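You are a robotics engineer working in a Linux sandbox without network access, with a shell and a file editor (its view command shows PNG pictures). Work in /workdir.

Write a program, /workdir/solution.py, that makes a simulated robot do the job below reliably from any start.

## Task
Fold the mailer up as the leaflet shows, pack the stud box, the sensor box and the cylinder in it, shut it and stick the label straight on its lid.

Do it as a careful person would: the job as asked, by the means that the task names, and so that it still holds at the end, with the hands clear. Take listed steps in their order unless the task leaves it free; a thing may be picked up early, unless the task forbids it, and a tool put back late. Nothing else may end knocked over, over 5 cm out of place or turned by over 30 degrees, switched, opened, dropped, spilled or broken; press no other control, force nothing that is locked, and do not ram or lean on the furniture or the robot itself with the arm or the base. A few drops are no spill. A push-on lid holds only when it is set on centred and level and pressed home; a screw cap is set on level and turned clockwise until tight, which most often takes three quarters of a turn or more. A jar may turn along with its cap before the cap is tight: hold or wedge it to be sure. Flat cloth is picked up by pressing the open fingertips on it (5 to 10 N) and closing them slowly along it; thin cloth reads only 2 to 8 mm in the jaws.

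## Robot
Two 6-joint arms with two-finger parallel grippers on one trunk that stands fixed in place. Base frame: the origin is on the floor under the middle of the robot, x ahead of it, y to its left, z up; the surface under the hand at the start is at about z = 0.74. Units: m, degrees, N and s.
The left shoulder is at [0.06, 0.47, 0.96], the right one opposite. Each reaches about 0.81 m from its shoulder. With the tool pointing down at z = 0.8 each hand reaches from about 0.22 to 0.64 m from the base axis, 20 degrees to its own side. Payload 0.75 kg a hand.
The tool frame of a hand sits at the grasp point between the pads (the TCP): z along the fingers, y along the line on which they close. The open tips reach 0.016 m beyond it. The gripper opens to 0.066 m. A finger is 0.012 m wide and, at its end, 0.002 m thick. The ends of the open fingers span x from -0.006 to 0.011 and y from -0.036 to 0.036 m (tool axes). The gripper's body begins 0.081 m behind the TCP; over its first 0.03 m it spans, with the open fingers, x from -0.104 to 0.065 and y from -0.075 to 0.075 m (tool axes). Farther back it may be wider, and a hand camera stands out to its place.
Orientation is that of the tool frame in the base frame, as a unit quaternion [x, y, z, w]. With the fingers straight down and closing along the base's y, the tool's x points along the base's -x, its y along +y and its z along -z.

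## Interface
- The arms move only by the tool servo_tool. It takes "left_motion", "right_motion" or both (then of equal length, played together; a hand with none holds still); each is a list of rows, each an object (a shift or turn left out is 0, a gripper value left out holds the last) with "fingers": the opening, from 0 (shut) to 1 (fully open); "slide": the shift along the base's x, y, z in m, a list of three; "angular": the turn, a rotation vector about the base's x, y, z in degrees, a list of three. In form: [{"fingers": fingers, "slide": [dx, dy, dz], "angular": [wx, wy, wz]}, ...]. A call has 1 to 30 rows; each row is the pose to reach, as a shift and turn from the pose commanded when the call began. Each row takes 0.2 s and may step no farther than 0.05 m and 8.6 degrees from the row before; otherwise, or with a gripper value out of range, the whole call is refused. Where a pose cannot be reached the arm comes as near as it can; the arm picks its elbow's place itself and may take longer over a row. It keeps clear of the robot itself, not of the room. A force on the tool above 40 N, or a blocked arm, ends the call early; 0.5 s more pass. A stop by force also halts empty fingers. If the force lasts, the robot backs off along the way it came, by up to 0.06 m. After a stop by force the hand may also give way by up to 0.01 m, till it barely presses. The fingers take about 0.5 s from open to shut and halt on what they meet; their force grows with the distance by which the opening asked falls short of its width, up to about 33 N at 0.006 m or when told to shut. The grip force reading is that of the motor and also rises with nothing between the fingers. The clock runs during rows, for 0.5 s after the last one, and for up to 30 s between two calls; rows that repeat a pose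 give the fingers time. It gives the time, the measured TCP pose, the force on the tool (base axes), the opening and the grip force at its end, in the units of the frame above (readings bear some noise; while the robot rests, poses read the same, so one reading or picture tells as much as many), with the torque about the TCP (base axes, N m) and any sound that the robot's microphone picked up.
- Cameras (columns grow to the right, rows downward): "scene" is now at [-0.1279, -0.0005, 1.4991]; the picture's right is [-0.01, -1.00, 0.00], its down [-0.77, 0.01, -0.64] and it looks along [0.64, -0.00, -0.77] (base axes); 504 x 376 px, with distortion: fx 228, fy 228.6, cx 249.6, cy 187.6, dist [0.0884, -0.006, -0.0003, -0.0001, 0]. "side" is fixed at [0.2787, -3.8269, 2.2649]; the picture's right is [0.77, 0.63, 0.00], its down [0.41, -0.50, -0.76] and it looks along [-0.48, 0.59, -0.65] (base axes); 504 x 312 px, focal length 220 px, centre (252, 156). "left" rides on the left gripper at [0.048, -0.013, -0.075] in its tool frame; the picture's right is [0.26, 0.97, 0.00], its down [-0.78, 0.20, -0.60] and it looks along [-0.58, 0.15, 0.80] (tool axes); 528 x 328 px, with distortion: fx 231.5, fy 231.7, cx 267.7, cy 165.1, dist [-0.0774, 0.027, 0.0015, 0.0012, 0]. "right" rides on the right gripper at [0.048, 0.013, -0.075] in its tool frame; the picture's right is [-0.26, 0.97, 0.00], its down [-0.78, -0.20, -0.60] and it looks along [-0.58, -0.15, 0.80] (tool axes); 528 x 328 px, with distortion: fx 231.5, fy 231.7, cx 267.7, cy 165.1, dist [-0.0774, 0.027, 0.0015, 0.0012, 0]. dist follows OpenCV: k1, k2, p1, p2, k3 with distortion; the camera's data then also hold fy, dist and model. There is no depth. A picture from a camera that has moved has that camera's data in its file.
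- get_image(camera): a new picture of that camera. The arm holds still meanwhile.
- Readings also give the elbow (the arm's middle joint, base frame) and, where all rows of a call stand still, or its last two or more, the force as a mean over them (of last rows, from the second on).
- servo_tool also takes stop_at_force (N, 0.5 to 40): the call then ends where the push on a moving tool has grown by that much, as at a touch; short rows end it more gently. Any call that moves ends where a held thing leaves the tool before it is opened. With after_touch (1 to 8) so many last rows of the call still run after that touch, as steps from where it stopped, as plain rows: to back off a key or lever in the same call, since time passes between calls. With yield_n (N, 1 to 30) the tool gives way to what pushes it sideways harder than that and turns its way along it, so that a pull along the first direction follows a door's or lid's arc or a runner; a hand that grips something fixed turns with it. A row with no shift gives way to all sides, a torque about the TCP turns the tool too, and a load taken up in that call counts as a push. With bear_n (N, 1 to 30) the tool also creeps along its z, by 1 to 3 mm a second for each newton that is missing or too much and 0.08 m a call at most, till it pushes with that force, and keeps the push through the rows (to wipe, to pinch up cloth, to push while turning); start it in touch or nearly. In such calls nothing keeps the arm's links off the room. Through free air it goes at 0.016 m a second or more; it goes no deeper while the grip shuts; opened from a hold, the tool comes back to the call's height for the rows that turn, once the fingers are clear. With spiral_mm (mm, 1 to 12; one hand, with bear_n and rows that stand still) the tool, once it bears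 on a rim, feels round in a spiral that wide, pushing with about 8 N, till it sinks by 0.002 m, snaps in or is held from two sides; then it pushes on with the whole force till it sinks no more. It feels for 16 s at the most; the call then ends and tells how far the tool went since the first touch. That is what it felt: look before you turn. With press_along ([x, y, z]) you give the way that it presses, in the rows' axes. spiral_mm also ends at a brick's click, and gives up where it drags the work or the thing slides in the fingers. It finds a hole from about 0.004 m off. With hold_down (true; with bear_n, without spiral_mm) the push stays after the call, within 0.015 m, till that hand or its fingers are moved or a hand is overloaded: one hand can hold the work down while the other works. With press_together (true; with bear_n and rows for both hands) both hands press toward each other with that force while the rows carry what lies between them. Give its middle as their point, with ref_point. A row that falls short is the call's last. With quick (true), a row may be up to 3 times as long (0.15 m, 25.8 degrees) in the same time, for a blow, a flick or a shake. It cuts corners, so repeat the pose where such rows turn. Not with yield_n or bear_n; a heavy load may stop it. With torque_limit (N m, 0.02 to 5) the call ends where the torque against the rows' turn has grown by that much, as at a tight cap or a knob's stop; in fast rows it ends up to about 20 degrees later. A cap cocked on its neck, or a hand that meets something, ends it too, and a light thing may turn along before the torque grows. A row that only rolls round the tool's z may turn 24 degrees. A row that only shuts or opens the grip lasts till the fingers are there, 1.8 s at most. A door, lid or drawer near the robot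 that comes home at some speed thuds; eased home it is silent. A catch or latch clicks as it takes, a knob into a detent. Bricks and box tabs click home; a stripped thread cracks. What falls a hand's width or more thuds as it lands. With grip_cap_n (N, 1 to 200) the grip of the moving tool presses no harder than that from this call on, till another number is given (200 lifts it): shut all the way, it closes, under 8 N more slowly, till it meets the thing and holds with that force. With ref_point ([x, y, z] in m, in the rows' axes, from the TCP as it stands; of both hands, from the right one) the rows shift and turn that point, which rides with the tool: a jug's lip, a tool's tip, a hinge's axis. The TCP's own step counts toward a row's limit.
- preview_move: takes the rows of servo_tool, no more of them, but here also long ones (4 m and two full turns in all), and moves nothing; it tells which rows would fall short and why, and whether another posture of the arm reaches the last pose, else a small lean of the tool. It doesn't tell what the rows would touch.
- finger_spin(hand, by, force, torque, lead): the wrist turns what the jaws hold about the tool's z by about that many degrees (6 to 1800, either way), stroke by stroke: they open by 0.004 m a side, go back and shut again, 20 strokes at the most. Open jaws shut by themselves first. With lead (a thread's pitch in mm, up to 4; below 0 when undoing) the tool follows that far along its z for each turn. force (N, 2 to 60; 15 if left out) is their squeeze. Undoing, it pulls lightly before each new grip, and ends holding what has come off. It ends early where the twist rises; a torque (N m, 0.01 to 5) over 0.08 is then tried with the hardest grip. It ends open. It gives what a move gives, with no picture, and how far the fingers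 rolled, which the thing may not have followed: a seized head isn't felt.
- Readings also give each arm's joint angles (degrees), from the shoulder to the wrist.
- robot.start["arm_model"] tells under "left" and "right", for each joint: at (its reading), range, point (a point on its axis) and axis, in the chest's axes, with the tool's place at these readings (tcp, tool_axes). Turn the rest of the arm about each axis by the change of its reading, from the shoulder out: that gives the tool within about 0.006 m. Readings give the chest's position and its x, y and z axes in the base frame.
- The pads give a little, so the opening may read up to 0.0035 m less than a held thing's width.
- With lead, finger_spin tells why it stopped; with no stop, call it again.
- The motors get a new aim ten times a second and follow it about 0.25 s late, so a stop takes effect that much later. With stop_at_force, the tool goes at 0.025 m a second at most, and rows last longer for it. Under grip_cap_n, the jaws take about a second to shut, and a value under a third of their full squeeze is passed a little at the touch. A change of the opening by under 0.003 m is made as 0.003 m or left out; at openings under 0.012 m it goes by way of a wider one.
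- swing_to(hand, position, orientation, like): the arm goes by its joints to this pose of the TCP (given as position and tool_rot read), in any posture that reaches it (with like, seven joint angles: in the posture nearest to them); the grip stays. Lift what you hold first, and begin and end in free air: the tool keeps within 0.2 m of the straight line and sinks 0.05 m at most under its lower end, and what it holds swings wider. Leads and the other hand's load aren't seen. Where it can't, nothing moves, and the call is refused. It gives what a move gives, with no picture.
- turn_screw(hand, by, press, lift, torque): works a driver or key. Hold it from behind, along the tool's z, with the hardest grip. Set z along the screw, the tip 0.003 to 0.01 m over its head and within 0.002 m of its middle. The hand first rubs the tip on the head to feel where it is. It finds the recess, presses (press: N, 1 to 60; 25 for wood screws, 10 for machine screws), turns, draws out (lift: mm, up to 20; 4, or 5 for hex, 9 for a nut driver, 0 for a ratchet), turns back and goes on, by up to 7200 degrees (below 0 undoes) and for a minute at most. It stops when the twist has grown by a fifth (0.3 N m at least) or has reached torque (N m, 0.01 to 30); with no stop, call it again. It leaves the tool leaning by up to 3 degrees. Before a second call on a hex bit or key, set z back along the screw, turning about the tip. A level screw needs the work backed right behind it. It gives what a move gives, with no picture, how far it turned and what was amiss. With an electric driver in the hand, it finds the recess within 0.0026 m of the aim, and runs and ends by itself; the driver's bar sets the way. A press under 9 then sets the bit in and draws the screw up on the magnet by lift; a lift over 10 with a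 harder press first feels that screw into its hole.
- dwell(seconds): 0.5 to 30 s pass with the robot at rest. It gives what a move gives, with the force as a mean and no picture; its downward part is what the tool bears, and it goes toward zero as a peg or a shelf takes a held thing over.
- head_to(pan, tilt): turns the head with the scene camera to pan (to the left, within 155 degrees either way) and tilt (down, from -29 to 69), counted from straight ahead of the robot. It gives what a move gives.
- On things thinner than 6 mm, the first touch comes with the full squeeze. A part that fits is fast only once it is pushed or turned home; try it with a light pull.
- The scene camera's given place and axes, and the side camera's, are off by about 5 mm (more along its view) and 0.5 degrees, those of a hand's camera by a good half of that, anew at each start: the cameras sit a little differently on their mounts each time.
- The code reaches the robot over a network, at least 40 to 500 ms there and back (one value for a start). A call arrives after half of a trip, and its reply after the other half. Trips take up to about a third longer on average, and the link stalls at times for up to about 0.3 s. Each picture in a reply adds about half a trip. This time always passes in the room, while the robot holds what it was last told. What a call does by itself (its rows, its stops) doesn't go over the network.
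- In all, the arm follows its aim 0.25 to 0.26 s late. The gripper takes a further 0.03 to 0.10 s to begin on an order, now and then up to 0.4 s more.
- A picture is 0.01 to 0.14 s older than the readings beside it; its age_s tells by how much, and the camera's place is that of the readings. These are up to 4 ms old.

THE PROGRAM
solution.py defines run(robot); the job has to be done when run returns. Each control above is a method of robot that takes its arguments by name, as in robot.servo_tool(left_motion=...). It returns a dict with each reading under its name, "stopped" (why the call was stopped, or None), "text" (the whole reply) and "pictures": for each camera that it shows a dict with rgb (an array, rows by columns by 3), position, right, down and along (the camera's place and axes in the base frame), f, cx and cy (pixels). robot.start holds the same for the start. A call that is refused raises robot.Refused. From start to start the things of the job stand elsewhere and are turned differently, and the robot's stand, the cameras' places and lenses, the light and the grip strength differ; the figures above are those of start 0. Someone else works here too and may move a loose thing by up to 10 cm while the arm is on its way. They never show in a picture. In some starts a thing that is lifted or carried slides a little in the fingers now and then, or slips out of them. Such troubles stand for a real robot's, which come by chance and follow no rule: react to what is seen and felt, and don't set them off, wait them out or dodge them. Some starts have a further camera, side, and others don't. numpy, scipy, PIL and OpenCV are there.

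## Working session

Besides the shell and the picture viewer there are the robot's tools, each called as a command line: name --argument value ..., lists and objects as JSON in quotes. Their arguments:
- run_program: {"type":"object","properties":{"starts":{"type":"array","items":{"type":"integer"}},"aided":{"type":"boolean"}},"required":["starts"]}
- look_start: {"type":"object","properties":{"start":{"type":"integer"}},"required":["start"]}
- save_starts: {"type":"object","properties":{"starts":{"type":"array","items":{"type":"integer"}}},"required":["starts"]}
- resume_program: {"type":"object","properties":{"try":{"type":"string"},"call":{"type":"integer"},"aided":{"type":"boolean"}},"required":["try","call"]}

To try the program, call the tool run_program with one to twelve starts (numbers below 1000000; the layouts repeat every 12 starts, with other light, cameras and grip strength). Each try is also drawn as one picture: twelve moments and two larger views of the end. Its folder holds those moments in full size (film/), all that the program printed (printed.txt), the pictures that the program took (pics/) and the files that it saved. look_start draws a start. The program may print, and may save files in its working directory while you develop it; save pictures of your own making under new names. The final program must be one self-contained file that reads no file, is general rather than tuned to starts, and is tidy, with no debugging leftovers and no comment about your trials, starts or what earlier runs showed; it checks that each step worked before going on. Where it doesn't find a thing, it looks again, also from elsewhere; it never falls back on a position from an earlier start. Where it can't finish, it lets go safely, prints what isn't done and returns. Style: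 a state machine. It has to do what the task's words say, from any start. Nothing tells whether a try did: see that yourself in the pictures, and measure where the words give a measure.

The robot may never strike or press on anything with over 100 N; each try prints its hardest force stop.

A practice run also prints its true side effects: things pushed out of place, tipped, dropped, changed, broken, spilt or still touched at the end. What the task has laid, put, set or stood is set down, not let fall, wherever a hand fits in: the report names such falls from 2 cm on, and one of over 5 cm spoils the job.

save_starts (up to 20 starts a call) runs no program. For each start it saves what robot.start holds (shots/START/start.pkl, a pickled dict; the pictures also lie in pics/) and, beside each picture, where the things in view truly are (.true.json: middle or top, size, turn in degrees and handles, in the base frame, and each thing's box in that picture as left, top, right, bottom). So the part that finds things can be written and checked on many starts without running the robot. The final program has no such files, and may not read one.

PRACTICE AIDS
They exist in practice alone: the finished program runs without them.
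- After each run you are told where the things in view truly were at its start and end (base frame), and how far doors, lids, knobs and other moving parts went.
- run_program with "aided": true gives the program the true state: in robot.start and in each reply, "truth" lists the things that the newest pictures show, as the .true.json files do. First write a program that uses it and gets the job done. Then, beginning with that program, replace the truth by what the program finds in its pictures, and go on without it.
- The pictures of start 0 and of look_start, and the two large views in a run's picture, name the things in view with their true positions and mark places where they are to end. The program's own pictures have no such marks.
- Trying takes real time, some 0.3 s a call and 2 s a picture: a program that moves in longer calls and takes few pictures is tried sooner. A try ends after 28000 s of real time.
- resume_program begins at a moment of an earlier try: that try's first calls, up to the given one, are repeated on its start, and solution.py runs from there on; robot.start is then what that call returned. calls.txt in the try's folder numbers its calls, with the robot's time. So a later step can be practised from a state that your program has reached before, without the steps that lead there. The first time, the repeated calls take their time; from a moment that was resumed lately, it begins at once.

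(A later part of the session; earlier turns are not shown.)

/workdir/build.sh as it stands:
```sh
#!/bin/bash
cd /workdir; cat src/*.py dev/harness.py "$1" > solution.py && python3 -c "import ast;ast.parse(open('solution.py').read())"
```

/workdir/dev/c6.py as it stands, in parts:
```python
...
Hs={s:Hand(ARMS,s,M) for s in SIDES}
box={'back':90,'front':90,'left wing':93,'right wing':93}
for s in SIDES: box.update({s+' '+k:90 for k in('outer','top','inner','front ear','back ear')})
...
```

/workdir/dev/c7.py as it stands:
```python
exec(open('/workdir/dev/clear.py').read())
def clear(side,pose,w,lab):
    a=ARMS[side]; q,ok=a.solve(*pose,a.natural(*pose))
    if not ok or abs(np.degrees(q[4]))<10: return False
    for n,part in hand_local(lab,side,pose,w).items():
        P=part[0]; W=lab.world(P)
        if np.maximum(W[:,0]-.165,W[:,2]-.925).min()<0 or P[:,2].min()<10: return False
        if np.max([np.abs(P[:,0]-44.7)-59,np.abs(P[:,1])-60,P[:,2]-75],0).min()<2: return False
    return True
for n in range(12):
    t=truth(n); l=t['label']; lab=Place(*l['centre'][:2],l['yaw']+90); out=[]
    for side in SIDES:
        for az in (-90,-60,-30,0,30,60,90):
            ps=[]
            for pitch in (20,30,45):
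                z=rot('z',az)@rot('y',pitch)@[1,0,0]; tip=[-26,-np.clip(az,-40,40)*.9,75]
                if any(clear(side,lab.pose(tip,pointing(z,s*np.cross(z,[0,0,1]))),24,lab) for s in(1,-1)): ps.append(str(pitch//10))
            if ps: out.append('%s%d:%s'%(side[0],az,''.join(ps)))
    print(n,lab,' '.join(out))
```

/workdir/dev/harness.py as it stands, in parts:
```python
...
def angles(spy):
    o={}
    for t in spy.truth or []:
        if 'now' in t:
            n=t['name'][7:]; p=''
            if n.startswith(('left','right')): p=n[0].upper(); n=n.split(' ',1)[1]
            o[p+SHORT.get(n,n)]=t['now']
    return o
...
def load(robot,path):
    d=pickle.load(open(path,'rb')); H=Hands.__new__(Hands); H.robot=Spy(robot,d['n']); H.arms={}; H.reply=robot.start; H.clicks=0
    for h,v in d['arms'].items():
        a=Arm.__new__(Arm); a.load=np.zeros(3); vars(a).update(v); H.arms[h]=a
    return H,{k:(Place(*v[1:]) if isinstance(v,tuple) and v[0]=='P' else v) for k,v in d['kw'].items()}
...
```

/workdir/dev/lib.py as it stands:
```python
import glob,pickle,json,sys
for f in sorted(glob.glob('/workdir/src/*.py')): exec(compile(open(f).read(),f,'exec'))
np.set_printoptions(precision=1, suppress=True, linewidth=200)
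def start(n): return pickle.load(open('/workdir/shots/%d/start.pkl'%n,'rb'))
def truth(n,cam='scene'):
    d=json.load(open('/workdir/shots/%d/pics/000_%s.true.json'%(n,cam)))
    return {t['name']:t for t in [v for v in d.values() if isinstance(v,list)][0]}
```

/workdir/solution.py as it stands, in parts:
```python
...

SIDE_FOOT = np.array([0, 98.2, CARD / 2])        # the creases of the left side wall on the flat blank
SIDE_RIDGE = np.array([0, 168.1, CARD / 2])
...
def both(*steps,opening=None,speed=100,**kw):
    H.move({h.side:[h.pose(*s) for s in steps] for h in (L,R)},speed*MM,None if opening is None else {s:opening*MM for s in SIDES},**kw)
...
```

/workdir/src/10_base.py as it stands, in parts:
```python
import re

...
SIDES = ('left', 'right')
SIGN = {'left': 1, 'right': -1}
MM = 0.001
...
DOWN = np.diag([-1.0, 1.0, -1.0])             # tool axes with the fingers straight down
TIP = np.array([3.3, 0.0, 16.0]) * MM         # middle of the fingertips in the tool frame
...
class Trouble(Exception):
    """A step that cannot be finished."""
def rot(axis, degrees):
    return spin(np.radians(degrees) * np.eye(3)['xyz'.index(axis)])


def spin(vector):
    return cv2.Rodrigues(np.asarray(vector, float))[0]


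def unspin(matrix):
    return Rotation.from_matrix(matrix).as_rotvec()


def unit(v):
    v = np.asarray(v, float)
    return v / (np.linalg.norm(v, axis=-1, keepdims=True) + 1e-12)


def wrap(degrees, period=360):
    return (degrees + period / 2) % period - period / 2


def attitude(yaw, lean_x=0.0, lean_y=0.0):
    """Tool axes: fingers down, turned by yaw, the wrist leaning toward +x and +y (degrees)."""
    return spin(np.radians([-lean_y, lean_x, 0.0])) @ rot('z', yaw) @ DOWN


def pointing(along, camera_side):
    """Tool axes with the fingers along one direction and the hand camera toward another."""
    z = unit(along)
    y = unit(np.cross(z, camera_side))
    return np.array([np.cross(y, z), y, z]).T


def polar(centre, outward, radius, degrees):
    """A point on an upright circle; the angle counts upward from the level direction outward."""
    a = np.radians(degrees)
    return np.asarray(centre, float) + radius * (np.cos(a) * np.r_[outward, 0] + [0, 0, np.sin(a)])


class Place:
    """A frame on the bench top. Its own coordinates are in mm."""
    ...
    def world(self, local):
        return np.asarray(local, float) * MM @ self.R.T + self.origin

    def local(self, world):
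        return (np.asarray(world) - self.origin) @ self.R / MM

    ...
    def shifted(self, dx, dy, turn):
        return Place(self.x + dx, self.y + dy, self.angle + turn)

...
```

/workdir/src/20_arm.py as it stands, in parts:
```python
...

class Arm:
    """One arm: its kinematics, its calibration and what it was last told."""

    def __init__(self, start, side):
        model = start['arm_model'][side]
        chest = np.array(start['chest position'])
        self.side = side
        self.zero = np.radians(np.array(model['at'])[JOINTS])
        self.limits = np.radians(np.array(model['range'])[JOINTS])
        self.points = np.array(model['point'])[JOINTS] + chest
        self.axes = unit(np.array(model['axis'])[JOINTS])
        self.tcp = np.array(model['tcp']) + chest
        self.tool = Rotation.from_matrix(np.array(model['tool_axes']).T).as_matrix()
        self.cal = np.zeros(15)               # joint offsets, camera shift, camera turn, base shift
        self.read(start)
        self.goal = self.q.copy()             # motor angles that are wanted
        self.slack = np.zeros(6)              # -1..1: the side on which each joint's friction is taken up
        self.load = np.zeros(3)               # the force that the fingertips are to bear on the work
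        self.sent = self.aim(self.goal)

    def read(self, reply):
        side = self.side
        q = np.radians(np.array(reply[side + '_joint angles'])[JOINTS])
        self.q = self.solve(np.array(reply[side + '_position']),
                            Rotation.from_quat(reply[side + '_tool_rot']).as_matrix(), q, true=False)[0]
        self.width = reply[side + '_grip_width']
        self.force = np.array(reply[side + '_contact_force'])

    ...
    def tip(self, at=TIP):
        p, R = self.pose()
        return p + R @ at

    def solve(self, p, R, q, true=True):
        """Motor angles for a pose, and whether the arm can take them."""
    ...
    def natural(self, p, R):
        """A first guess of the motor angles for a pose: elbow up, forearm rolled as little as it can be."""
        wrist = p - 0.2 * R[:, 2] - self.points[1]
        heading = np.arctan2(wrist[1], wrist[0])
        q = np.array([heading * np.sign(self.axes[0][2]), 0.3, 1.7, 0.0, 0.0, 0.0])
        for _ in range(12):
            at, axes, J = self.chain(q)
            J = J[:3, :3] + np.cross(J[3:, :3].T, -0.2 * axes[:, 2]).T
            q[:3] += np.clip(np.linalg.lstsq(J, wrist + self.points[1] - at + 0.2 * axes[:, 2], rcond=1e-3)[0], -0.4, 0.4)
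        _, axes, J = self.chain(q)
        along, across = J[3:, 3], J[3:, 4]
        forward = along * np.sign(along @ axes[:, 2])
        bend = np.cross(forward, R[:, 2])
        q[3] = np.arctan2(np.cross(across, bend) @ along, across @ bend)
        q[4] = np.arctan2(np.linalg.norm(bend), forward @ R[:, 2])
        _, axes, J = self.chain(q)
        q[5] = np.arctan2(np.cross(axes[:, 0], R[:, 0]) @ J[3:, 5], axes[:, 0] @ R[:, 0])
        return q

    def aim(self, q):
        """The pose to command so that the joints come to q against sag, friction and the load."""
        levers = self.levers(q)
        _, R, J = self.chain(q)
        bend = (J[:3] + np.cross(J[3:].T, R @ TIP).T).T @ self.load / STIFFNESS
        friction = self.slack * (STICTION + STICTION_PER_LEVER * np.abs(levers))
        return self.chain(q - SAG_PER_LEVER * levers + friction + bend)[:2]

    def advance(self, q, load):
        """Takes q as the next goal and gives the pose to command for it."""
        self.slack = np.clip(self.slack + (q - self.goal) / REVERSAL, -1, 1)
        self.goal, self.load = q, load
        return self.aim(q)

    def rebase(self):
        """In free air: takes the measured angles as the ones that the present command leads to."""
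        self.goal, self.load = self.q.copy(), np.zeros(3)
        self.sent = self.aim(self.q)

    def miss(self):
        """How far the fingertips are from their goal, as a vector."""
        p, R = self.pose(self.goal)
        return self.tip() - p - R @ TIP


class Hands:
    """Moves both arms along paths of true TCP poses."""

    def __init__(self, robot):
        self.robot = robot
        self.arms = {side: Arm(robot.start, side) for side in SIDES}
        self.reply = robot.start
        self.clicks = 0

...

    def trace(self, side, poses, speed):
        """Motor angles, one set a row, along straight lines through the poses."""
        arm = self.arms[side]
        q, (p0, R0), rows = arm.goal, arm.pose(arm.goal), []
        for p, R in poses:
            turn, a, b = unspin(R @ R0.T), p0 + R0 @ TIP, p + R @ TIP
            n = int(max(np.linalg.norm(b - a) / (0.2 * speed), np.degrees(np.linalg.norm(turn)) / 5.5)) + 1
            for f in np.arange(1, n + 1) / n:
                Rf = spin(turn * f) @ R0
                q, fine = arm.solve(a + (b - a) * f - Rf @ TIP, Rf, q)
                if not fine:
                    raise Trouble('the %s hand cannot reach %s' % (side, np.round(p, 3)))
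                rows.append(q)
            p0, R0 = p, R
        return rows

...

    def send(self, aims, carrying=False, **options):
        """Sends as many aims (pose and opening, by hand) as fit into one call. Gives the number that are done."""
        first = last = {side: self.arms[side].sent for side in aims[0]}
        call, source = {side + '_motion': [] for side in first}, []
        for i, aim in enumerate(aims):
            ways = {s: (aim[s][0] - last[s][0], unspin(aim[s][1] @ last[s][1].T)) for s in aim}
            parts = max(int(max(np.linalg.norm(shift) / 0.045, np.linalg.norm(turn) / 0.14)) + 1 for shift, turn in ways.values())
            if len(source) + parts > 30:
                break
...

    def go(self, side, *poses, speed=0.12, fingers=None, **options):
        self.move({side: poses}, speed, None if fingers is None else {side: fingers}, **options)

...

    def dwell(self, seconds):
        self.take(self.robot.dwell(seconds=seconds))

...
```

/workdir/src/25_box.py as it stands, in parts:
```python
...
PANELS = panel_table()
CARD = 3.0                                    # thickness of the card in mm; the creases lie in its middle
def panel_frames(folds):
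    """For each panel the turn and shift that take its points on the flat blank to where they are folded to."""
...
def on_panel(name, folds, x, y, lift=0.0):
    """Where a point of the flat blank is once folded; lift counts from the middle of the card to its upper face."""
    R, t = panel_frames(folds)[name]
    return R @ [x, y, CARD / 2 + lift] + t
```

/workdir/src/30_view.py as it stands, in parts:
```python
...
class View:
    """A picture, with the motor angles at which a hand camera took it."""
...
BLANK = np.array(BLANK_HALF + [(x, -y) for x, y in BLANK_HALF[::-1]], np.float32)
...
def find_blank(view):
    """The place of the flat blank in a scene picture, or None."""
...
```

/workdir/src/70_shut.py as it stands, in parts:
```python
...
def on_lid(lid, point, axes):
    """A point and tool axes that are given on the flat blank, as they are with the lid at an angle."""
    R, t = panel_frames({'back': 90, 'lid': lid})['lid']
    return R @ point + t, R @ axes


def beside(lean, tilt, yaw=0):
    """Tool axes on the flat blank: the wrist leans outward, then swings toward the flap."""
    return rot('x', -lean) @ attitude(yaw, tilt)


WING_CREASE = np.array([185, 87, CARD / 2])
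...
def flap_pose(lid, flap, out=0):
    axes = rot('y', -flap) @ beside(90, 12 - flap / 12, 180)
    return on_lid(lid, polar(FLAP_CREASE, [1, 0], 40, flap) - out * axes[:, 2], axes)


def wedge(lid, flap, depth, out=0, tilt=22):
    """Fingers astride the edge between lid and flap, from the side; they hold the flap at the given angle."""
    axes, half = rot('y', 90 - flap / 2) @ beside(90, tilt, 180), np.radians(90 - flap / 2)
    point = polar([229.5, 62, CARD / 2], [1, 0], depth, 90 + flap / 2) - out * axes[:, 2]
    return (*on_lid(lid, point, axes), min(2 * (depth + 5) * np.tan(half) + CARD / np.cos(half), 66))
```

```bash
cd /workdir && cp -r src old/src_ctx6 && python3 dev/c7.py && grep -h "^{" runs/067_start2/printed.txt | cut -c1-420 | head -5; python3 - <<'E'
import glob,json
names=set()
for f in glob.glob('/workdir/shots/*/pics/*.true.json'):
    d=json.load(open(f))
    for v in d.values():
        if isinstance(v,list):
            for t in v: names.add(t['name'])
print(names)
E
ls runs/069_start2 runs/069_start2/pics | head -30
```

```text
0 (0.4440, -0.2530, -35.0) r-60:4 r-30:234 r0:234 r30:234 r60:234 r90:234
1 (0.4090, -0.2900, -15.0) r-90:34 r-60:234 r-30:234 r0:34 r30:4 r60:234 r90:234
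2 (0.4490, -0.2860, -9.0) r-90:34 r-60:234 r-30:234 r0:234 r30:4 r60:234 r90:234
3 (0.4820, -0.2700, -18.0) r-60:34 r-30:234 r0:234 r30:234 r60:234 r90:234
4 (0.2620, -0.2620, -13.0) 
5 (0.3930, -0.2630, 2.0) l-60:23 r-90:234 r-60:234 r-30:4 r0:4 r60:234 r90:234
6 (0.5290, -0.2990, 37.0) r-90:234 r-60:234 r-30:234 r0:234 r30:234 r60:234 r90:34
7 (0.3290, -0.2810, 8.0) l-90:3 r-90:34 r-60:4 r30:4 r60:234 r90:234
8 (0.4910, -0.3030, 16.0) r-90:234 r-60:234 r-30:234 r0:234 r30:234 r60:234 r90:234
9 (0.3110, -0.3250, 2.0) r-90:234 r-60:4 r60:4 r90:234
10 (0.4120, -0.2660, -36.0) r-90:4 r-60:34 r-30:234 r0:234 r30:4 r60:4 r90:234
11 (0.2820, -0.2760, 8.0) r60:4
{'name': 'label', 'centre': [0.449, -0.286, 0.815], 'size': [0.1, 0.076, 0.0], 'yaw': -99.0, 'tilt': 0, 'foot_top_z': [0.815, 0.816]}
{'name': 'label feeder', 'centre': [0.493, -0.294, 0.777], 'size': [0.12, 0.118, 0.075], 'yaw': -99.0, 'tilt': 0, 'foot_top_z': [0.74, 0.815]}
{'name': 'label', 'centre': [0.447, -0.294, 0.815], 'size': [0.1, 0.076, 0.0], 'yaw': -95.0, 'tilt': 0, 'foot_top_z': [0.815, 0.816]}
{'name': 'label feeder', 'centre': [0.492, -0.298, 0.777], 'size': [0.12, 0.118, 0.075], 'yaw': -95.0, 'tilt': 0, 'foot_top_z': [0.74, 0.815]}
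{'name': 'leaflet', 'centre': [0.719, -0.284, 0.873], 'size': [0.42, 0.193, 0.265], 'yaw': -91.0, 'tilt': 0, 'foot_top_z': [0.74, 1.005]}
{'mailer back wall', 'mailer left lid wing', 'mailer left inner wall', 'mailer right back ear', 'mailer left back ear', 'mailer left front ear', 'cylinder', 'mailer left outer wall', 'mailer tuck flap', 'sensor box', 'mailer right outer wall', 'mailer right wall top', 'label', 'label feeder', 'mailer right inner wall', 'mailer', 'mailer front wall', 'mailer right lid wing', 'stud box', 'mailer right front ear', 'mailer lid', 'mailer left wall top', 'mailer inside'}
runs/069_start2:
calls.txt
ck_lfree.pkl
ck_llaid.pkl
film
film.png
pics
printed.txt
solution.py

runs/069_start2/pics:
473_scene.json
473_scene.png
479_left.json
479_left.png
481_left.json
481_left.png
483_left.json
483_left.png
485_left.json
485_left.png
487_left.json
487_left.png
495_right.json
495_right.png
497_right.json
497_right.png
500_left.json
500_left.png
502_scene.json
```

```bash
cd /workdir && python3 - <<'E'
import re
p='src/20_arm.py'; s=open(p).read()
head,hands=s.split('class Hands:')
head=head.replace('''class Arm:
    """One arm''','''def hand_spheres(side, opening):
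    """Spheres (x, y, z, radius in the tool frame) that cover a hand."""
    fingers = [(x, s * (opening / MM / 2 + y), z, r) for s in (1, -1) for x, y, z, r in
               ((3, 1, 11, 5), (2, 4, 0, 9), (0, 8, -20, 15), (-1, 13, -45, 24), (-4, 13, -66, 24))]
    rail = [(x, y, -90, 20) for x in (-17, 7) for y in (-62, -31, 0, 31, 62)]
    rest = [(44, -13 * SIGN[side], -86, 24), (-52, 0, -118, 32), (-88, 0, -118, 32),
            (0, 0, -125, 42), (0, 0, -165, 42), (0, 0, -205, 45)]
    return np.array(fingers + rail + rest) * MM


class Arm:
    """One arm''')
head=head.replace('''        self.load = np.zeros(3)               # the force that the fingertips are to bear on the work
''','''        self.load = np.zeros(3)               # the force that the fingertips are to bear on the work
        self.cargo = np.zeros((0, 4))         # spheres that cover what the hand holds
''')
head=head.replace('''    def aim(self, q):''','''    def reach(self, p, R):
        """Motor angles for a pose, in the natural posture; None if it is out of reach."""
        q, fine = self.solve(p, R, self.natural(p, R))
        return q if fine else None

    def spheres(self, postures, opening):
        """For each posture the middles of the spheres that cover hand and forearm; and their radii."""
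        R, t, joints = np.eye(3)[None], np.zeros((1, 3)), []
        for axis, point, turn in zip(self.axes, self.points, (np.atleast_2d(postures) + self.cal[:6] - self.zero).T):
            joints.append(R @ point + t)
            step = Rotation.from_rotvec(np.outer(turn, axis)).as_matrix()
            t, R = t + np.einsum('nij,nj->ni', R * np.ones_like(step), point - step @ point), R @ step
        hand = np.vstack([hand_spheres(self.side, opening), self.cargo])
        forearm = joints[4][:, None] + np.linspace(0.2, 1, 5)[:, None] * (joints[2] - joints[4])[:, None]
        middles = (R @ self.tcp + t)[:, None] + hand[:, :3] @ (R @ self.tool).transpose(0, 2, 1)
        return np.concatenate([middles, forearm], 1), np.r_[hand[:, 3], [0.04] * 5]

    def aim(self, q):''')
head=head.replace('''        q = np.array([heading * np.sign(self.axes[0][2]), 0.3, 1.7, 0.0, 0.0, 0.0])
        for _ in range(12):''','''        q = np.array([heading * np.sign(self.axes[0][2]), 0.3, 1.7, 0.0, 0.0, 0.0])
        for _ in range(8):''')
hands='class Hands:'+hands
a=hands.index('    def trace(self'); b=hands.index('    def send(self')
hands=hands[:a]+'''    def trace(self, paths, speed):
        """Motor angles, one set a row, along straight lines through each hand's poses; and the rows of each leg."""
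        plans, counts = {side: [self.arms[side].goal] for side in paths}, []
        last = {side: self.arms[side].pose(self.arms[side].goal) for side in paths}
        for poses in zip(*paths.values()):
            legs = {side: (last[side][0] + last[side][1] @ TIP, p + R @ TIP, unspin(R @ last[side][1].T))
                    for side, (p, R) in zip(paths, poses)}
            counts.append(1 + int(max(max(np.linalg.norm(b - a) / (0.2 * speed), np.degrees(np.linalg.norm(turn)) / 5.5)
                                      for a, b, turn in legs.values())))
            for side, (a, b, turn) in legs.items():
                for f in np.arange(1, counts[-1] + 1) / counts[-1]:
                    R = spin(turn * f) @ last[side][1]
                    q, fine = self.arms[side].solve(a + (b - a) * f - R @ TIP, R, plans[side][-1])
                    if not fine:
                        raise Trouble('the %s hand cannot reach %s' % (side, np.round(b, 3)))
                    plans[side].append(q)
            last = dict(zip(paths, poses))
        return {side: plan[1:] for side, plan in plans.items()}, counts

    def play(self, plans, fingers=None, loads=None, **options):
        """Moves through motor angles. For each hand, fingers and loads give a value, or values in turn."""
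        fingers, loads = fingers or {}, loads or {}
        count = max(map(len, plans.values()))
        aims = [{} for _ in range(count)]
        for side, plan in plans.items():
            arm = self.arms[side]
            marks = np.vstack([arm.load, loads.get(side, arm.load)])
            widths = np.atleast_1d(fingers.get(side, np.nan))
            for i, aim in enumerate(aims):
                force = np.array([np.interp((i + 1) / count, np.linspace(0, 1, len(marks)), m) for m in marks.T])
                aim[side] = (*arm.advance(plan[-(-(i + 1) * len(plan) // count) - 1], force), widths[min(i, len(widths) - 1)])
        aims.append(aims[-1])
        while aims:
            aims = aims[self.send(aims, **options):]

'''+hands[b:]
a=hands.index('    def go(self, side'); b=hands.index('    def dwell(self')
hands=hands[:a]+'''    def settle(self, sides, within=1.2 * MM, tries=3):
        """In free air: corrects the arms till their fingertips are on their goals."""
        goals = {side: self.arms[side].goal for side in sides}
        for attempt in range(tries + 1):
            off = {side: [goals[side]] for side in sides if np.linalg.norm(self.arms[side].miss()) > within}
            for side in sides:
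                self.arms[side].rebase()
            if not off or attempt == tries:
                break
            self.play(off)

'''+hands[b:]
open(p,'w').write(head+hands)
E
cat > src/27_bench.py <<'E'


# ---------------------------------------------------------------- what stands on the bench, and ways round it

ITEMS = {'stud box': (85, 50, 18), 'sensor box': (95, 40, 16), 'cylinder': (80, 32, 16)}     # sizes in mm
LABEL = (76, 100)                             # along and across the feeder
FEEDER = ((-14.3, 103.7), (-60, 60), (0, 75))     # its extent from the middle of the label that it offers
SURROUNDINGS = {'deck': ((-300, 160), (-900, 900), (0, 185)), 'bench': ((-300, 1200), (-900, 900), (-300, 0)),
                'wall': ((0, 1200), (635, 900), (0, 900)), 'leaflet': ((625, 1200), (-550, 150), (0, 280)),
                'clutter': ((350, 1200), (-900, -460), (0, 80))}


class Thing:
    def __init__(self, place=None):
        self.place = place


def block(place, extent, R=np.eye(3), t=np.zeros(3)):
    """The middle, axes and half sizes of a block, from its extent in a frame on a thing."""
    low, high = np.array(extent, float).T
    return place.world(R @ (low + high) / 2 + t), place.R @ R, (high - low) / 2 * MM


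class Bench:
    """Where the things are believed to be."""

    def __init__(self):
        self.mailer, self.label = Thing(), Thing()
        self.items = {name: Thing() for name in ITEMS}
        self.feeder = None
        self.folds = {name: 0.0 for name in PANELS}

    def blocks(self, without=()):
        blocks = {name: block(Place(0, 0, 0), extent) for name, extent in SURROUNDINGS.items()}
        if self.feeder:
            blocks['feeder'] = block(self.feeder, FEEDER)
        if self.label.place:
            blocks['label'] = block(self.label.place, ((-38, 38), (-50, 50), (74, 76)))
        for name, (length, width, height) in ITEMS.items():
            if self.items[name].place:
                blocks[name] = block(self.items[name].place, ((-length / 2, length / 2), (-width / 2, width / 2), (0, height)))
        if self.mailer.place:
            for name, frame in panel_frames(self.folds).items():
                outline = np.array(PANELS[name][3])
                blocks[name] = block(self.mailer.place, [*zip(outline.min(0), outline.max(0)), (0, CARD)], *frame)
        return {name: b for name, b in blocks.items() if name not in without}


def gaps(middles, radii, blocks):
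    """The gaps between spheres and blocks, with the blocks along the last axis."""
    centres, axes, halves = map(np.array, zip(*blocks.values()))
    beyond = np.abs(np.einsum('...bi,bij->...bj', middles[..., None, :] - centres, axes)) - halves
    return np.linalg.norm(np.maximum(beyond, 0), axis=-1) + np.minimum(beyond.max(-1), 0) - radii[:, None]


class Router:
    """Finds ways for one arm through free air."""

    def __init__(self, hands, side, blocks, opening):
        self.arm, self.blocks, self.opening = hands[side], blocks, opening
        other = hands['left' if side == 'right' else 'right']
        self.other = other.spheres(other.q, other.width)

    def room(self, postures):
        """For each posture the least gap to each block, and last to the other arm."""
        middles, radii = self.arm.spheres(postures, self.opening)
        apart = np.linalg.norm(middles[:, :, None] - self.other[0][0], axis=-1) - radii[:, None] - self.other[1]
        return np.c_[gaps(middles, radii, self.blocks).min(1), apart.min((1, 2)) - 5 * MM]

    @staticmethod
    def leg(a, b):
        n = int(max(np.abs(b - a) / np.radians([3.5, 3.5, 5, 7, 7, 8]))) + 1
        return a + (b - a) * (np.arange(1, n + 1) / n)[:, None]

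    def detours(self, q):
        """Postures near q with the hand drawn back, raised or moved to its own side."""
        p, R = self.arm.pose(q)
        found = [q]
        for back, up, out in itertools.product((0, 0.06), (0, 0.06, 0.14), (0, 0.07, 0.15)):
            if back or up or out:
                via, fine = self.arm.solve(p - back * R[:, 2] + [0, out * SIGN[self.arm.side], up], R, q)
                found += [via] * fine
        return found

    def route(self, start, goal, margin=20 * MM):
        """Rows of motor angles from one posture to another; near the ends, what room they have will do."""
        ends = self.room([start, goal])
        anchors = self.arm.spheres([start, goal], self.opening)[0]

        def free(a, b):
            rows = np.vstack([self.leg(a, (a + b) / 2), self.leg((a + b) / 2, b)])
            away = np.linalg.norm(self.arm.spheres(rows, self.opening)[0][:, None] - anchors, axis=-1).max(-1)
            need = np.minimum((ends + 0.12 * away[..., None]).min(1) - 3 * MM, margin)
            return bool(np.all(self.room(rows) >= need))

        if free(start, goal):
            return list(self.leg(start, goal))
        firsts = [q for q in self.detours(start) if free(start, q)]
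        lasts = [q for q in self.detours(goal) if free(q, goal)]
        rest = self.arm.reach(*rest_pose(self.arm.side))
        ways = [(start, a, b, goal) for a in firsts for b in lasts] + [(start, a, rest, b, goal) for a in firsts for b in lasts]
        for way in sorted(ways, key=lambda w: np.abs(np.diff(w, axis=0) * [2, 2, 2, 1, 1, 0.5]).max(1).sum()):
            if all(free(a, b) for a, b in zip(way[1:-2], way[2:-1])):
                return [q for a, b in zip(way, way[1:]) if a is not b for q in self.leg(a, b)]
        raise Trouble('the %s hand finds no free way' % self.arm.side)


def rest_pose(side):
    R = attitude(-20 * SIGN[side])
    return np.array([0.27, 0.43 * SIGN[side], 0.98]) - R @ TIP, R
E
sed -i 's/^import re$/import itertools\nimport re/' src/10_base.py
cat > src/50_hand.py <<'E'


# ---------------------------------------------------------------- hands at a thing

NO_LOAD = np.zeros(3)
OUTWARD = np.array([0.0, 1.0])
MIRROR = {side: np.diag([1.0, SIGN[side], 1.0]) for side in SIDES}


def pad(axes, toward, opening):
    """The tip of the pad, in the tool frame, of the finger that lies toward a direction."""
    return TIP + [0, np.sign(axes[:, 1] @ np.r_[toward, 0][:3]) * opening * MM / 2, 0]


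class Hand:
    """One hand, or both alike, moved in the frame of a thing: in mm, mirrored so that Y points to the hand's side."""

    def __init__(self, hands, bench, thing, *sides):
        self.hands, self.bench, self.thing, self.sides = hands, bench, thing, sides
        self.side, self.arm = sides[0], hands[sides[0]]

    def at(self, thing):
        return Hand(self.hands, self.bench, thing, *self.sides)

    def pose(self, point, axes, at=TIP, side=None):
        m = MIRROR[side or self.side]
        return self.thing.place.pose(m @ point, m @ axes @ m, m @ at)

    def where(self, at=TIP):
        m = MIRROR[self.side]
        return m @ self.thing.place.local(self.arm.tip(m @ at))

    def axes(self):
        m = MIRROR[self.side]
        return m @ self.thing.place.R.T @ self.arm.pose(self.arm.goal)[1] @ m

    def opening(self):
        return min(self.hands[side].width for side in self.sides) / MM

    def play(self, plans, openings=None, load=None, **options):
        fingers = None if openings is None else dict.fromkeys(plans, np.asarray(openings) * MM)
        loads = None if load is None else {s: np.asarray(load, float) @ MIRROR[s] @ self.thing.place.R.T for s in plans}
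        self.hands.play(plans, fingers, loads, **options)

    def stay(self, rows, **options):
        self.play({side: [self.hands[side].goal] * rows for side in self.sides}, **options)

    def trace(self, steps, at, speed):
        return self.hands.trace({s: [self.pose(step[0], step[1], at, s) for step in steps] for s in self.sides}, speed * MM)

    def go(self, *steps, at=TIP, opening=None, speed=120, **options):
        """Moves the tool's point `at` through (point, tool axes) steps, bearing a load or loads in turn."""
        self.play(self.trace(steps, at, speed)[0], opening, **options)

    def sweep(self, *steps, speed=60, **options):
        """Moves through (point, tool axes, opening) steps, with the fingers keeping pace."""
        plans, counts = self.trace(steps, TIP, speed)
        openings = np.interp(np.arange(1, sum(counts) + 1), np.cumsum([0] + counts), [self.opening()] + [s[2] for s in steps])
        self.play(plans, openings, **options)

    def shift(self, *shifts, opening=None, speed=120, **options):
        """Moves through shifts from where the hand is meant to be, without turning."""
        paths = {}
        for side in self.sides:
            p, R = self.hands[side].pose(self.hands[side].goal)
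            paths[side] = [(p + self.thing.place.R @ MIRROR[side] @ shift * MM, R) for shift in shifts]
        self.play(self.hands.trace(paths, speed * MM)[0], opening, **options)

    def back_off(self, distance, **options):
        self.shift(-distance * self.axes()[:, 2], **options)

    def travel(self, point, axes, opening=None, at=TIP, **options):
        """Goes through free air, round whatever is in the way."""
        for side in self.sides:
            self.travel_to(side, self.pose(point, axes, at, side), opening, **options)

    def travel_to(self, side, pose, opening=None, **options):
        arm = self.hands[side]
        goal = arm.reach(*pose)
        if goal is None:
            raise Trouble('the %s hand cannot reach %s' % (side, np.round(pose[0], 3)))
        router = Router(self.hands, side, self.bench.blocks(), max(arm.width, (opening or 0) * MM))
        self.play({side: router.route(arm.goal, goal)}, opening, **options)

    def grip(self, opening, cap=200, rows=0):
        """Sets the opening: at once, or little by little over so many rows."""
        self.stay(max(rows, 3), openings=np.linspace(self.opening(), opening, rows + 1)[1:] if rows else opening, grip_cap_n=cap)

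    def settle(self):
        self.hands.settle(self.sides)

    def press(self, load):
        """From a pose that just touches: bears on the work with a force, without sliding."""
        self.stay(3, load=load)

    def relax(self):
        """Takes the load off where the hand is."""
        self.play({side: [self.hands[side].q.copy()] for side in self.sides}, load=NO_LOAD)

    def pin(self, x, y, axes, opening, load=(0, 0, -10)):
        """Pins the card to the bench with the fingertips."""
        self.go(([x, y, 30], axes), ([x, y, 12], axes), opening=opening)
        self.settle()
        self.go(([x, y, CARD + 1], axes), speed=30)
        self.press(load)

    def let_go(self, *shifts):
        self.relax()
        self.shift([0, 0, 8], *shifts)

    def catch_edge(self, edge, outward, axes, opening, down=4, push=4):
        """Sets a fingertip on the bench beside an edge of the card and slides it against that edge."""
        edge, out, at = np.r_[edge, 0], np.r_[outward, 0], pad(axes, outward, opening)
        self.go((edge + 6 * out + [0, 0, 30], axes), (edge + 6 * out + [0, 0, 8], axes), at=at, opening=opening)
        self.settle()
        self.go((edge + 6 * out, axes), at=at, speed=20, load=[NO_LOAD, [0, 0, -down]])
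        self.go((edge - 2 * out, axes), at=at, speed=12, load=-push * out - [0, 0, down])
E
cat > src/40_survey.py <<'E'


def survey_poses(side, place):
    """Poses from which a hand camera sees much of the flat blank, with the wrist held in different ways."""
    s = SIGN[side]
    middle = Place(np.clip(place.x, 0.30, 0.36), s * max(s * place.y, -0.05), 0)
    return [middle.pose([x, s * y, z], attitude(s * yaw, 0, s * lean)) for x, y, z, yaw, lean in
            ((0, 150, 125, -90, 0), (90, 110, 105, -135, 5), (10, 110, 85, -85, 30), (0, 60, 60, -60, 15),
             (-30, 70, 80, -5, 30))]
E
python3 - <<'E'
exec(open('/workdir/dev/lib.py').read())
import time
st=start(2); a=Arm(st,'left'); print(a.points,a.tcp, np.degrees(a.limits).T)
q=a.q; m,r=a.spheres([q,q],.066); print(m.shape, m[0,0]*1000, a.tip()*1000, m[0,-1]*1000, st['left_elbow'])
t=time.time()
for i in range(20): a.reach(*Place(.4,.2,0).pose([0,0,50],attitude(10*i-100)))
print((time.time()-t)/20)
E
```

```text
[[0.1 0.5 0.9]
 [0.1 0.5 1. ]
 [0.1 0.4 1.3]
 [0.3 0.3 1.2]
 [0.3 0.2 1.2]
 [0.3 0.2 1.1]] [0.3 0.2 1. ] [[-175. -104.    2. -175. -105. -175.]
 [ 175.   70.  178.  175.  126.  175.]]
(2, 31, 3) [ 335.1  280.3 1003.6] [ 336.4  244.9 1001.4] [ 108.5  431.1 1259.6] [0.109, 0.431, 1.259]
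0.002214205265045166
```

```bash
cd /workdir && cat > dev/c8.py <<'E'
exec(open('/workdir/dev/lib.py').read())
class FakeRobot:
    def __init__(s,n): s.start=start(n)
def label_axes(az,pitch,flip):
    z=rot('z',-az)@rot('y',pitch)@[1,0,0]
    return pointing(z,flip*np.cross(z,[0,0,1]))
for n in (0,1,4,7,9,10,11):
    H=Hands(FakeRobot(n)); B=Bench(); l=truth(n)['label']; B.feeder=B.label.place=Place(*l['centre'][:2],l['yaw']+90)
    out=[]
    for side in SIDES:
        h=Hand(H,B,B.label,side); blocks=B.blocks(['label'])
        for flip in (1,-1):
          for az in (45,55,65,75,85,95,105,115):
            ps=[]
            for pitch in (15,22,30,38,46,54):
                A=label_axes(az,pitch,flip); tip=np.array([-27,34,75.])
                qs=[h.arm.reach(*h.pose(tip-d*A[:,2]+[0,0,u],A)) for d,u in ((0,0),(45,0),(0,50))]
                if any(q is None for q in qs): continue
                if min(abs(np.degrees(q[4])) for q in qs)<10: continue
                g=gaps(*h.arm.spheres(qs,.022),blocks).min()
                if g>-.003: ps.append('%d'%pitch)
            if ps: out.append('%s%+d az%d:%s'%(side[0],flip,az,ps[0]))
    print(n,B.feeder,' | '.join(out))
E
python3 dev/c8.py
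```

```text
0 (0.4440, -0.2530, -35.0) r+1 az45:38 | r+1 az55:38 | r+1 az75:15 | r+1 az85:15 | r+1 az95:15 | r+1 az105:15 | r-1 az45:38 | r-1 az55:38 | r-1 az75:15 | r-1 az85:15 | r-1 az95:15 | r-1 az105:15 | r-1 az115:15
1 (0.4090, -0.2900, -15.0) r+1 az45:38 | r+1 az55:30 | r+1 az65:15 | r+1 az75:15 | r+1 az85:30 | r+1 az95:38 | r+1 az105:38 | r-1 az55:38 | r-1 az65:15 | r-1 az75:15 | r-1 az85:22 | r-1 az95:38 | r-1 az105:38 | r-1 az115:38
4 (0.2620, -0.2620, -13.0) l+1 az65:46 | l+1 az75:15 | l+1 az85:15 | l+1 az95:15 | l-1 az95:15 | r+1 az105:30
7 (0.3290, -0.2810, 8.0) l+1 az75:38 | l+1 az85:15 | l+1 az95:22 | r+1 az45:38 | r+1 az55:30 | r+1 az65:15 | r+1 az75:15 | r+1 az85:30 | r+1 az95:38 | r+1 az105:38 | r-1 az65:54 | r-1 az75:15 | r-1 az85:22 | r-1 az95:38 | r-1 az105:38 | r-1 az115:38
9 (0.3110, -0.3250, 2.0) r+1 az45:46 | r+1 az55:46 | r+1 az65:30 | r+1 az75:15 | r+1 az85:15 | r+1 az95:15 | r+1 az105:46 | r-1 az95:22 | r-1 az105:30 | r-1 az115:46
10 (0.4120, -0.2660, -36.0) r+1 az45:38 | r+1 az55:38 | r+1 az75:38 | r+1 az85:15 | r+1 az95:15 | r+1 az105:22 | r-1 az45:38 | r-1 az55:38 | r-1 az65:38 | r-1 az75:38 | r-1 az85:22 | r-1 az95:15 | r-1 az105:15 | r-1 az115:22
11 (0.2820, -0.2760, 8.0) l+1 az85:38 | l+1 az95:15 | l+1 az105:15 | r+1 az55:54 | r+1 az65:30 | r+1 az75:15 | r+1 az85:15 | r+1 az95:15 | r+1 az105:30 | r-1 az95:15 | r-1 az105:15 | r-1 az115:46
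```

```bash
cd /workdir && cat > src/60_fold.py <<'E'


# ---------------------------------------------------------------- folding the end walls

AHEAD = np.array([1.0, 0.0])
BACK_FOOT = np.array([56.5, 86, CARD / 2])        # points on the creases of the flat blank
LID_HINGE = np.array([119.5, 95, CARD / 2])
FRONT_FOOT = np.array([-56.5, -52, CARD / 2])


def strut(outward, angles, push, lift):
    """The loads with which a fingertip carries a caught edge round its crease."""
    return [polar(NO_LOAD, outward, -push, a) + polar(NO_LOAD, outward, lift, a + 90) for a in angles]


def lift_lid(hand):
    """Catches the flat lid at its corner and bends it up, so that it stays clear of the bench."""
    edge, outward, axes = np.array([218.5, 101]), unit([163, 58]), rot('z', 30) @ attitude(-90, 9, 12)
    at, angles = pad(axes, outward, 38), range(4, 77, 4)
    hand.travel(np.r_[edge, 50], axes, 38, at)
    hand.catch_edge(edge, outward, axes, 38)
    hand.go(*[(polar(LID_HINGE + [0, 5, 0], AHEAD, 97, a), rot('y', -0.2 * a) @ axes) for a in angles], at=at, speed=80,
            load=np.array(strut(AHEAD, angles, 5, 2.5)) - [0, 1.5, 0])
    hand.go(*[(polar(LID_HINGE + [0, y, 0], AHEAD, r, a), rot('y', -15) @ axes) for r, a, y in ((99, 68, 6), (135, 68, 12))],
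            at=at, load=[NO_LOAD] * 5)


def lid_axes(angle, steep=65, tilt=0):
    """Tool axes for a finger on either face of the lid, which stands at an angle to the bench."""
    return rot('y', -angle) @ rot('z', -steep) @ rot('x', tilt) @ pointing([0, -1, 0], [-1, 0, 0])


def at_lid(back, lid, x=204, y=86, lift=0, twist=0, **slant):
    return on_panel('lid', {'back': back, 'lid': lid}, x, y, lift), lid_axes(back + lid - twist, **slant)


def pinch_lid(hand, lid):
    """Slips one finger under the lifted lid's corner and takes that corner by its faces."""
    hand.travel(*at_lid(0, lid, 235, 165, 70, steep=35, tilt=30), 66)
    hand.go(at_lid(0, lid, 230, 150, 10, steep=35, tilt=30), at_lid(0, lid, 205, 105, 10, steep=35, tilt=30),
            at_lid(8, 52, 205, 100, 25, steep=45, tilt=15), at_lid(15, 62, 203, 86, 15))
    hand.grip(0, rows=5)


def raise_back_wall(hand):
    """Pulls the pinched lid taut and tips it back, so that the wall under it swings up and over."""
    hand.go(*[(polar(BACK_FOOT, AHEAD, radius, angle), lid_axes(slope)) for angle, radius, slope in
              ((62, 148, 72), (66, 155, 55), (70, 155, 45), (74, 151, 40), (82, 140, 42))], speed=80)
    hand.go(at_lid(110, -60, twist=10), at_lid(128, -68, twist=5), at_lid(138, -72), speed=80)


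def crease_back_wall(hand):
    """Bends the wall as far as its ears allow, so that it stays nearly upright."""
    hand.go(at_lid(138, -72), speed=80)
    hand.go(at_lid(150, -84), speed=80, load=[0, 0, -10])
    hand.hands.dwell(10)
    hand.go(at_lid(138, -78), speed=80, load=NO_LOAD)
    hand.go(at_lid(120, -68), at_lid(100, -55), at_lid(85, -48), speed=80)
    hand.grip(45)
    hand.go(at_lid(85, -48, 220, 170))


def lift_front_wall(hand):
    """Catches the rim of the flat front wall and bends it up, so that it stays clear of the bench."""
    axes, angles = attitude(-96, -11, 12), range(5, 66, 5)
    at = pad(axes, -AHEAD, 42)
    hand.travel([-125, -52, 50], axes, 42, at)
    hand.catch_edge([-119.5, -52], -AHEAD, axes, 42)
    hand.go(*[(polar(FRONT_FOOT, -AHEAD, 61, a), axes) for a in angles], at=at, speed=80, load=strut(-AHEAD, angles, 4.5, 3.5))
    hand.go(*[(polar(FRONT_FOOT, -AHEAD, r, a), axes) for r, a in ((62, 45), (74, 30), (90, 45))], at=at, load=[NO_LOAD] * 5)


def push_front_wall(hand, *steps, push=0.0):
    """Moves a fingertip round the front wall's crease, through (radius, angle) steps."""
    def axes(angle):
        return attitude(*[np.interp(angle, [20, 100], ends) for ends in ((-90, -70), (-11, -32), (12, 15))])

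    hand.go(*[(polar(FRONT_FOOT, -AHEAD, r, a), axes(a)) for r, a in steps], at=pad(axes(0), -AHEAD, 18), opening=18,
            speed=80, load=strut(-AHEAD, [a for _, a in steps], 0, push))


def nudge_front_wall(hand):
    """Pushes the standing front wall upright; the friction in its crease keeps it there."""
    axes = attitude(-90, -25, 20)
    hand.travel([-95, 50, 85], axes, 0)
    hand.go(([-92, 50, 50], axes))
    hand.go(([-50, 50, 50], axes), ([-88, 50, 55], axes), ([-92, 55, 90], axes), speed=60)


def at_back_wall(angle, out=0):
    """Fingers astride the back wall's end, low down and from the side."""
    axes = rot('y', 90 - angle) @ attitude(-90, 0, 54)
    return on_panel('back', {'back': angle}, 70.5, 80) - out * axes[:, 2], axes


# ---------------------------------------------------------------- folding the side walls

SIDE_FOOT = np.array([0, 98.2, CARD / 2])
SIDE_RIDGE = np.array([0, 168.1, CARD / 2])


def on_inner_wall(outer, rolled, depth):
    """A point on the far face of the left inner wall, `depth` from its crease; `rolled` is both upper creases' sum."""
    top = min(0.7 * rolled, 90)
    return on_panel('left inner', {'left outer': outer, 'left top': top, 'left inner': rolled - top}, 0, 168.1 + depth, -2)


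def fold_ear(hand, end, wall, wall_pushed):
    """Bends an ear far inward with the shut fingers, so that it stays in."""
    s, name = (1 if end == 'back' else -1), 'left %s ear' % end

    def touch(angle):
        folds = {end: np.interp(angle, [-20, 50, 120], [wall, *wall_pushed]), name: angle}
        return (on_panel(name, folds, s * 90, 135, -5),
                attitude(-90, np.interp(angle, [0, 60, 150], [-12 * (s < 0), 0, -8 * s]), 35))

    point, axes = touch(-40)
    hand.travel(point + [0, 20, 50], axes, 0)
    hand.go((point, axes))
    hand.go(*[touch(a) for a in (-20, 0, 20, 40, 60, 75, 90, 105, 120, 130, 140, 152)], speed=80)
    hand.hands.dwell(3)
    point, axes = touch(65)
    hand.go(*[touch(a) for a in (130, 110, 90, 70)], (point + [0, 40, 25], axes), (point + [0, 45, 50], axes))


def astride(lean=0):
    """Tool axes for a finger on either side of a side wall, with the wrist leaning outward and away from the lid."""
    return rot('y', -12) @ attitude(0, 0, lean)


def lift_inner_wall(hand):
    """Catches the rim of a flat inner wall and bends it up, so that it stays clear of the bench."""
    axes, centre, angles = attitude(0, 0, 11), SIDE_RIDGE - [0, 1.5, 0], range(4, 81, 4)
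    at = pad(axes, OUTWARD, 42)
    hand.travel([0, 236, 50], axes, 42, at)
    hand.catch_edge([0, 230], OUTWARD, axes, 42)
    hand.go(*[(polar(centre, OUTWARD, 60.5, a), axes) for a in angles], at=at, speed=80, load=strut(OUTWARD, angles, 5, 2))
    hand.go(*[(polar(centre, OUTWARD, r, a), axes) for r, a in ((62, 65), (66, 50), (85, 48))], at=at, load=[NO_LOAD] * 5)


def pinch_inner_wall(hand, angle):
    """Takes the lifted inner wall by its faces."""
    axes, point = astride(25), polar(SIDE_RIDGE, OUTWARD, 35, angle)
    hand.travel(point - 55 * axes[:, 2], axes, 44)
    hand.go((point, axes))
    hand.sweep((polar(SIDE_RIDGE, OUTWARD, 35, 65), axes, 0), speed=15)


def crease_side_wall(hand):
    """Stands the side up by the pinched inner wall, then clamps the top strip and bends the crease under it."""
    hand.go(*[(polar(polar(SIDE_FOOT, OUTWARD, 69, a), OUTWARD, 35, 65 + a / 3.6), astride(25 - a / 3.6))
              for a in range(10, 91, 10)], speed=70)
    hand.grip(0, cap=4)
    hand.go(([0, 98, 63], astride()), speed=40, load=[[0, 0, -6]] * 6)
    hand.grip(0)
    hand.go(*[(polar(SIDE_FOOT, OUTWARD, 63, a), astride(lean)) for a, lean in
              ((75, -3), (60, -6), (45, -9), (30, -12), (12, -15), (30, -12), (45, -9), (60, -6), (75, -3), (88, 0),
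               (70, 5), (50, 10))], speed=70, load=[NO_LOAD] * 12)
    hand.grip(44)
    hand.back_off(85)


def roll_side_wall(hand):
    """One finger pushes the inner wall up and over while the other backs the outer wall."""
    def touch(outer, rolled, depth, lean, opening=None):
        axes, inner = astride(lean), on_inner_wall(outer, rolled, depth)
        opening = (100.2 - inner[1]) / axes[1, 1] if opening is None else opening
        return inner + axes[:, 1] * opening / 2, axes, opening

    point, axes, _ = touch(45, 50, 24, 30, 20)
    hand.travel(point + [0, 45, 60], axes, 20)
    hand.go((point + [0, 40, 0], axes))
    hand.sweep(*[touch(*step) for step in ((45, 50, 24, 30, 20), (60, 54, 24, 30, 30), (75, 58, 24, 30, 45), (88, 64, 24, 30, 50),
                                           (90, 76, 26, 30, 46), (90, 90, 29, 28), (90, 105, 32, 22), (90, 120, 34, 14),
                                           (90, 135, 37, 7), (90, 148, 42, 0))])


def squeeze_side_wall(hand):
    """Squeezes the double wall low down, which brings its tabs over their slots."""
    hand.sweep(([0, 83, 17], astride(), 36), speed=30)
    hand.sweep(([0, 95, 17], astride(), 0), speed=12)


def wipe_side_wall(hand):
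    """Strokes the lightly held double wall downward, which draws its tabs into their slots."""
    hand.grip(30)
    hand.go(([0, 95, 28], astride()))
    hand.settle()
    hand.grip(0, cap=6, rows=6)
    hand.go(([0, 95, 8], astride()), speed=20, load=[0, 0, -10])
    hand.relax()


def seat_side_wall(hand):
    """Presses on the top of the double wall."""
    hand.grip(30)
    hand.go(([0, 95, 85], astride()))
    hand.go(([0, 94, 80], astride()), opening=0)
    hand.settle()
    hand.go(([0, 94, 66], astride()), speed=30)
    hand.press([0, 0, -15])
    hand.let_go([0, 0, 40])


def hold_side_wall(hand):
    """Takes a finished side wall by its faces."""
    hand.travel([0, 95, 100], astride(), 34)
    hand.go(([0, 95, 36], astride()))
    hand.settle()
    hand.grip(0, rows=5)
E
cat >> src/70_shut.py <<'E'


def fold_flap(hand, lid):
    """Takes the tuck flap from the side and bends it far over."""
    hand.travel(*flap_pose(lid, 0, 100), 60)
    hand.go(flap_pose(lid, 0))
    hand.grip(0, rows=5)
    if hand.opening() > 1:
        hand.go(*[flap_pose(lid, flap) for flap in (25, 50, 75, 100, 120, 138, 110, 75)])
    hand.grip(30)
    hand.back_off(100)


def bend_wings(hand, lid):
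    """Takes flat wings by their faces and bends them till they stay half up."""
    def wing(angle, radius=20, lean=None):
        return on_lid(lid, polar(WING_CREASE, OUTWARD, radius, angle), beside(90 - angle if lean is None else lean, 12))

    hand.travel(*wing(20, 130, 65), 60)
    hand.go(wing(10, 70, 65), wing(20, 22, 65), speed=100)
    hand.grip(0, rows=5)
    hand.go(*[wing(angle) for angle in (40, 60, 82, 60, 45)], speed=100)
    hand.grip(40)
    hand.go(wing(45, 100), speed=100)


def squeeze_wings(hand, lid):
    """Squeezes half-raised wings flat onto the lid; they spring back to upright."""
    def side(y, height):
        return on_lid(lid, [180, y, height], beside(88, 20))

    def over(angle):
        _, y, height = polar(WING_CREASE, OUTWARD, 38, angle)
        height = max(height + 1, 4)
        return (*side(y, (height - 3) / 2), height + 3)

    hand.travel(*side(175, 15), 32)
    hand.go(side(140, 10), speed=100)
    hand.sweep(*[over(angle) for angle in (45, 60, 90, 110, 130, 145, 160)], (*side(48, 3), 0))
    hand.hands.dwell(1)
    hand.sweep(over(150), over(120), over(90), (*side(135, 20), 45), (*side(185, 20), 45), speed=100)


def swing_lid(hand, lid):
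    """Brings the lid over with the flap held in, till the flap's rim is behind the front wall."""
    hand.travel(*wedge(lid - 2, 72, 12, 100)[:2], 66)
    hand.go(wedge(lid - 2, 72, 12)[:2])
    hand.sweep(*[wedge(*step) for step in ((lid, 75, 14), (-35, 85, 16), (-20, 95, 17), (0, 108, 17), (20, 116, 17),
                                           (35, 116, 17), (50, 116, 17), (60, 116, 17), (71, 112, 17))], speed=100)


def on_lid_top(lid):
    return on_lid(lid, [205, 25, -1], DOWN)[0], attitude(-90, 0, 25)
E
cat > src/75_label.py <<'E'


# ---------------------------------------------------------------- the label

LID_TOP = 66.0                                # height of the shut lid in mm
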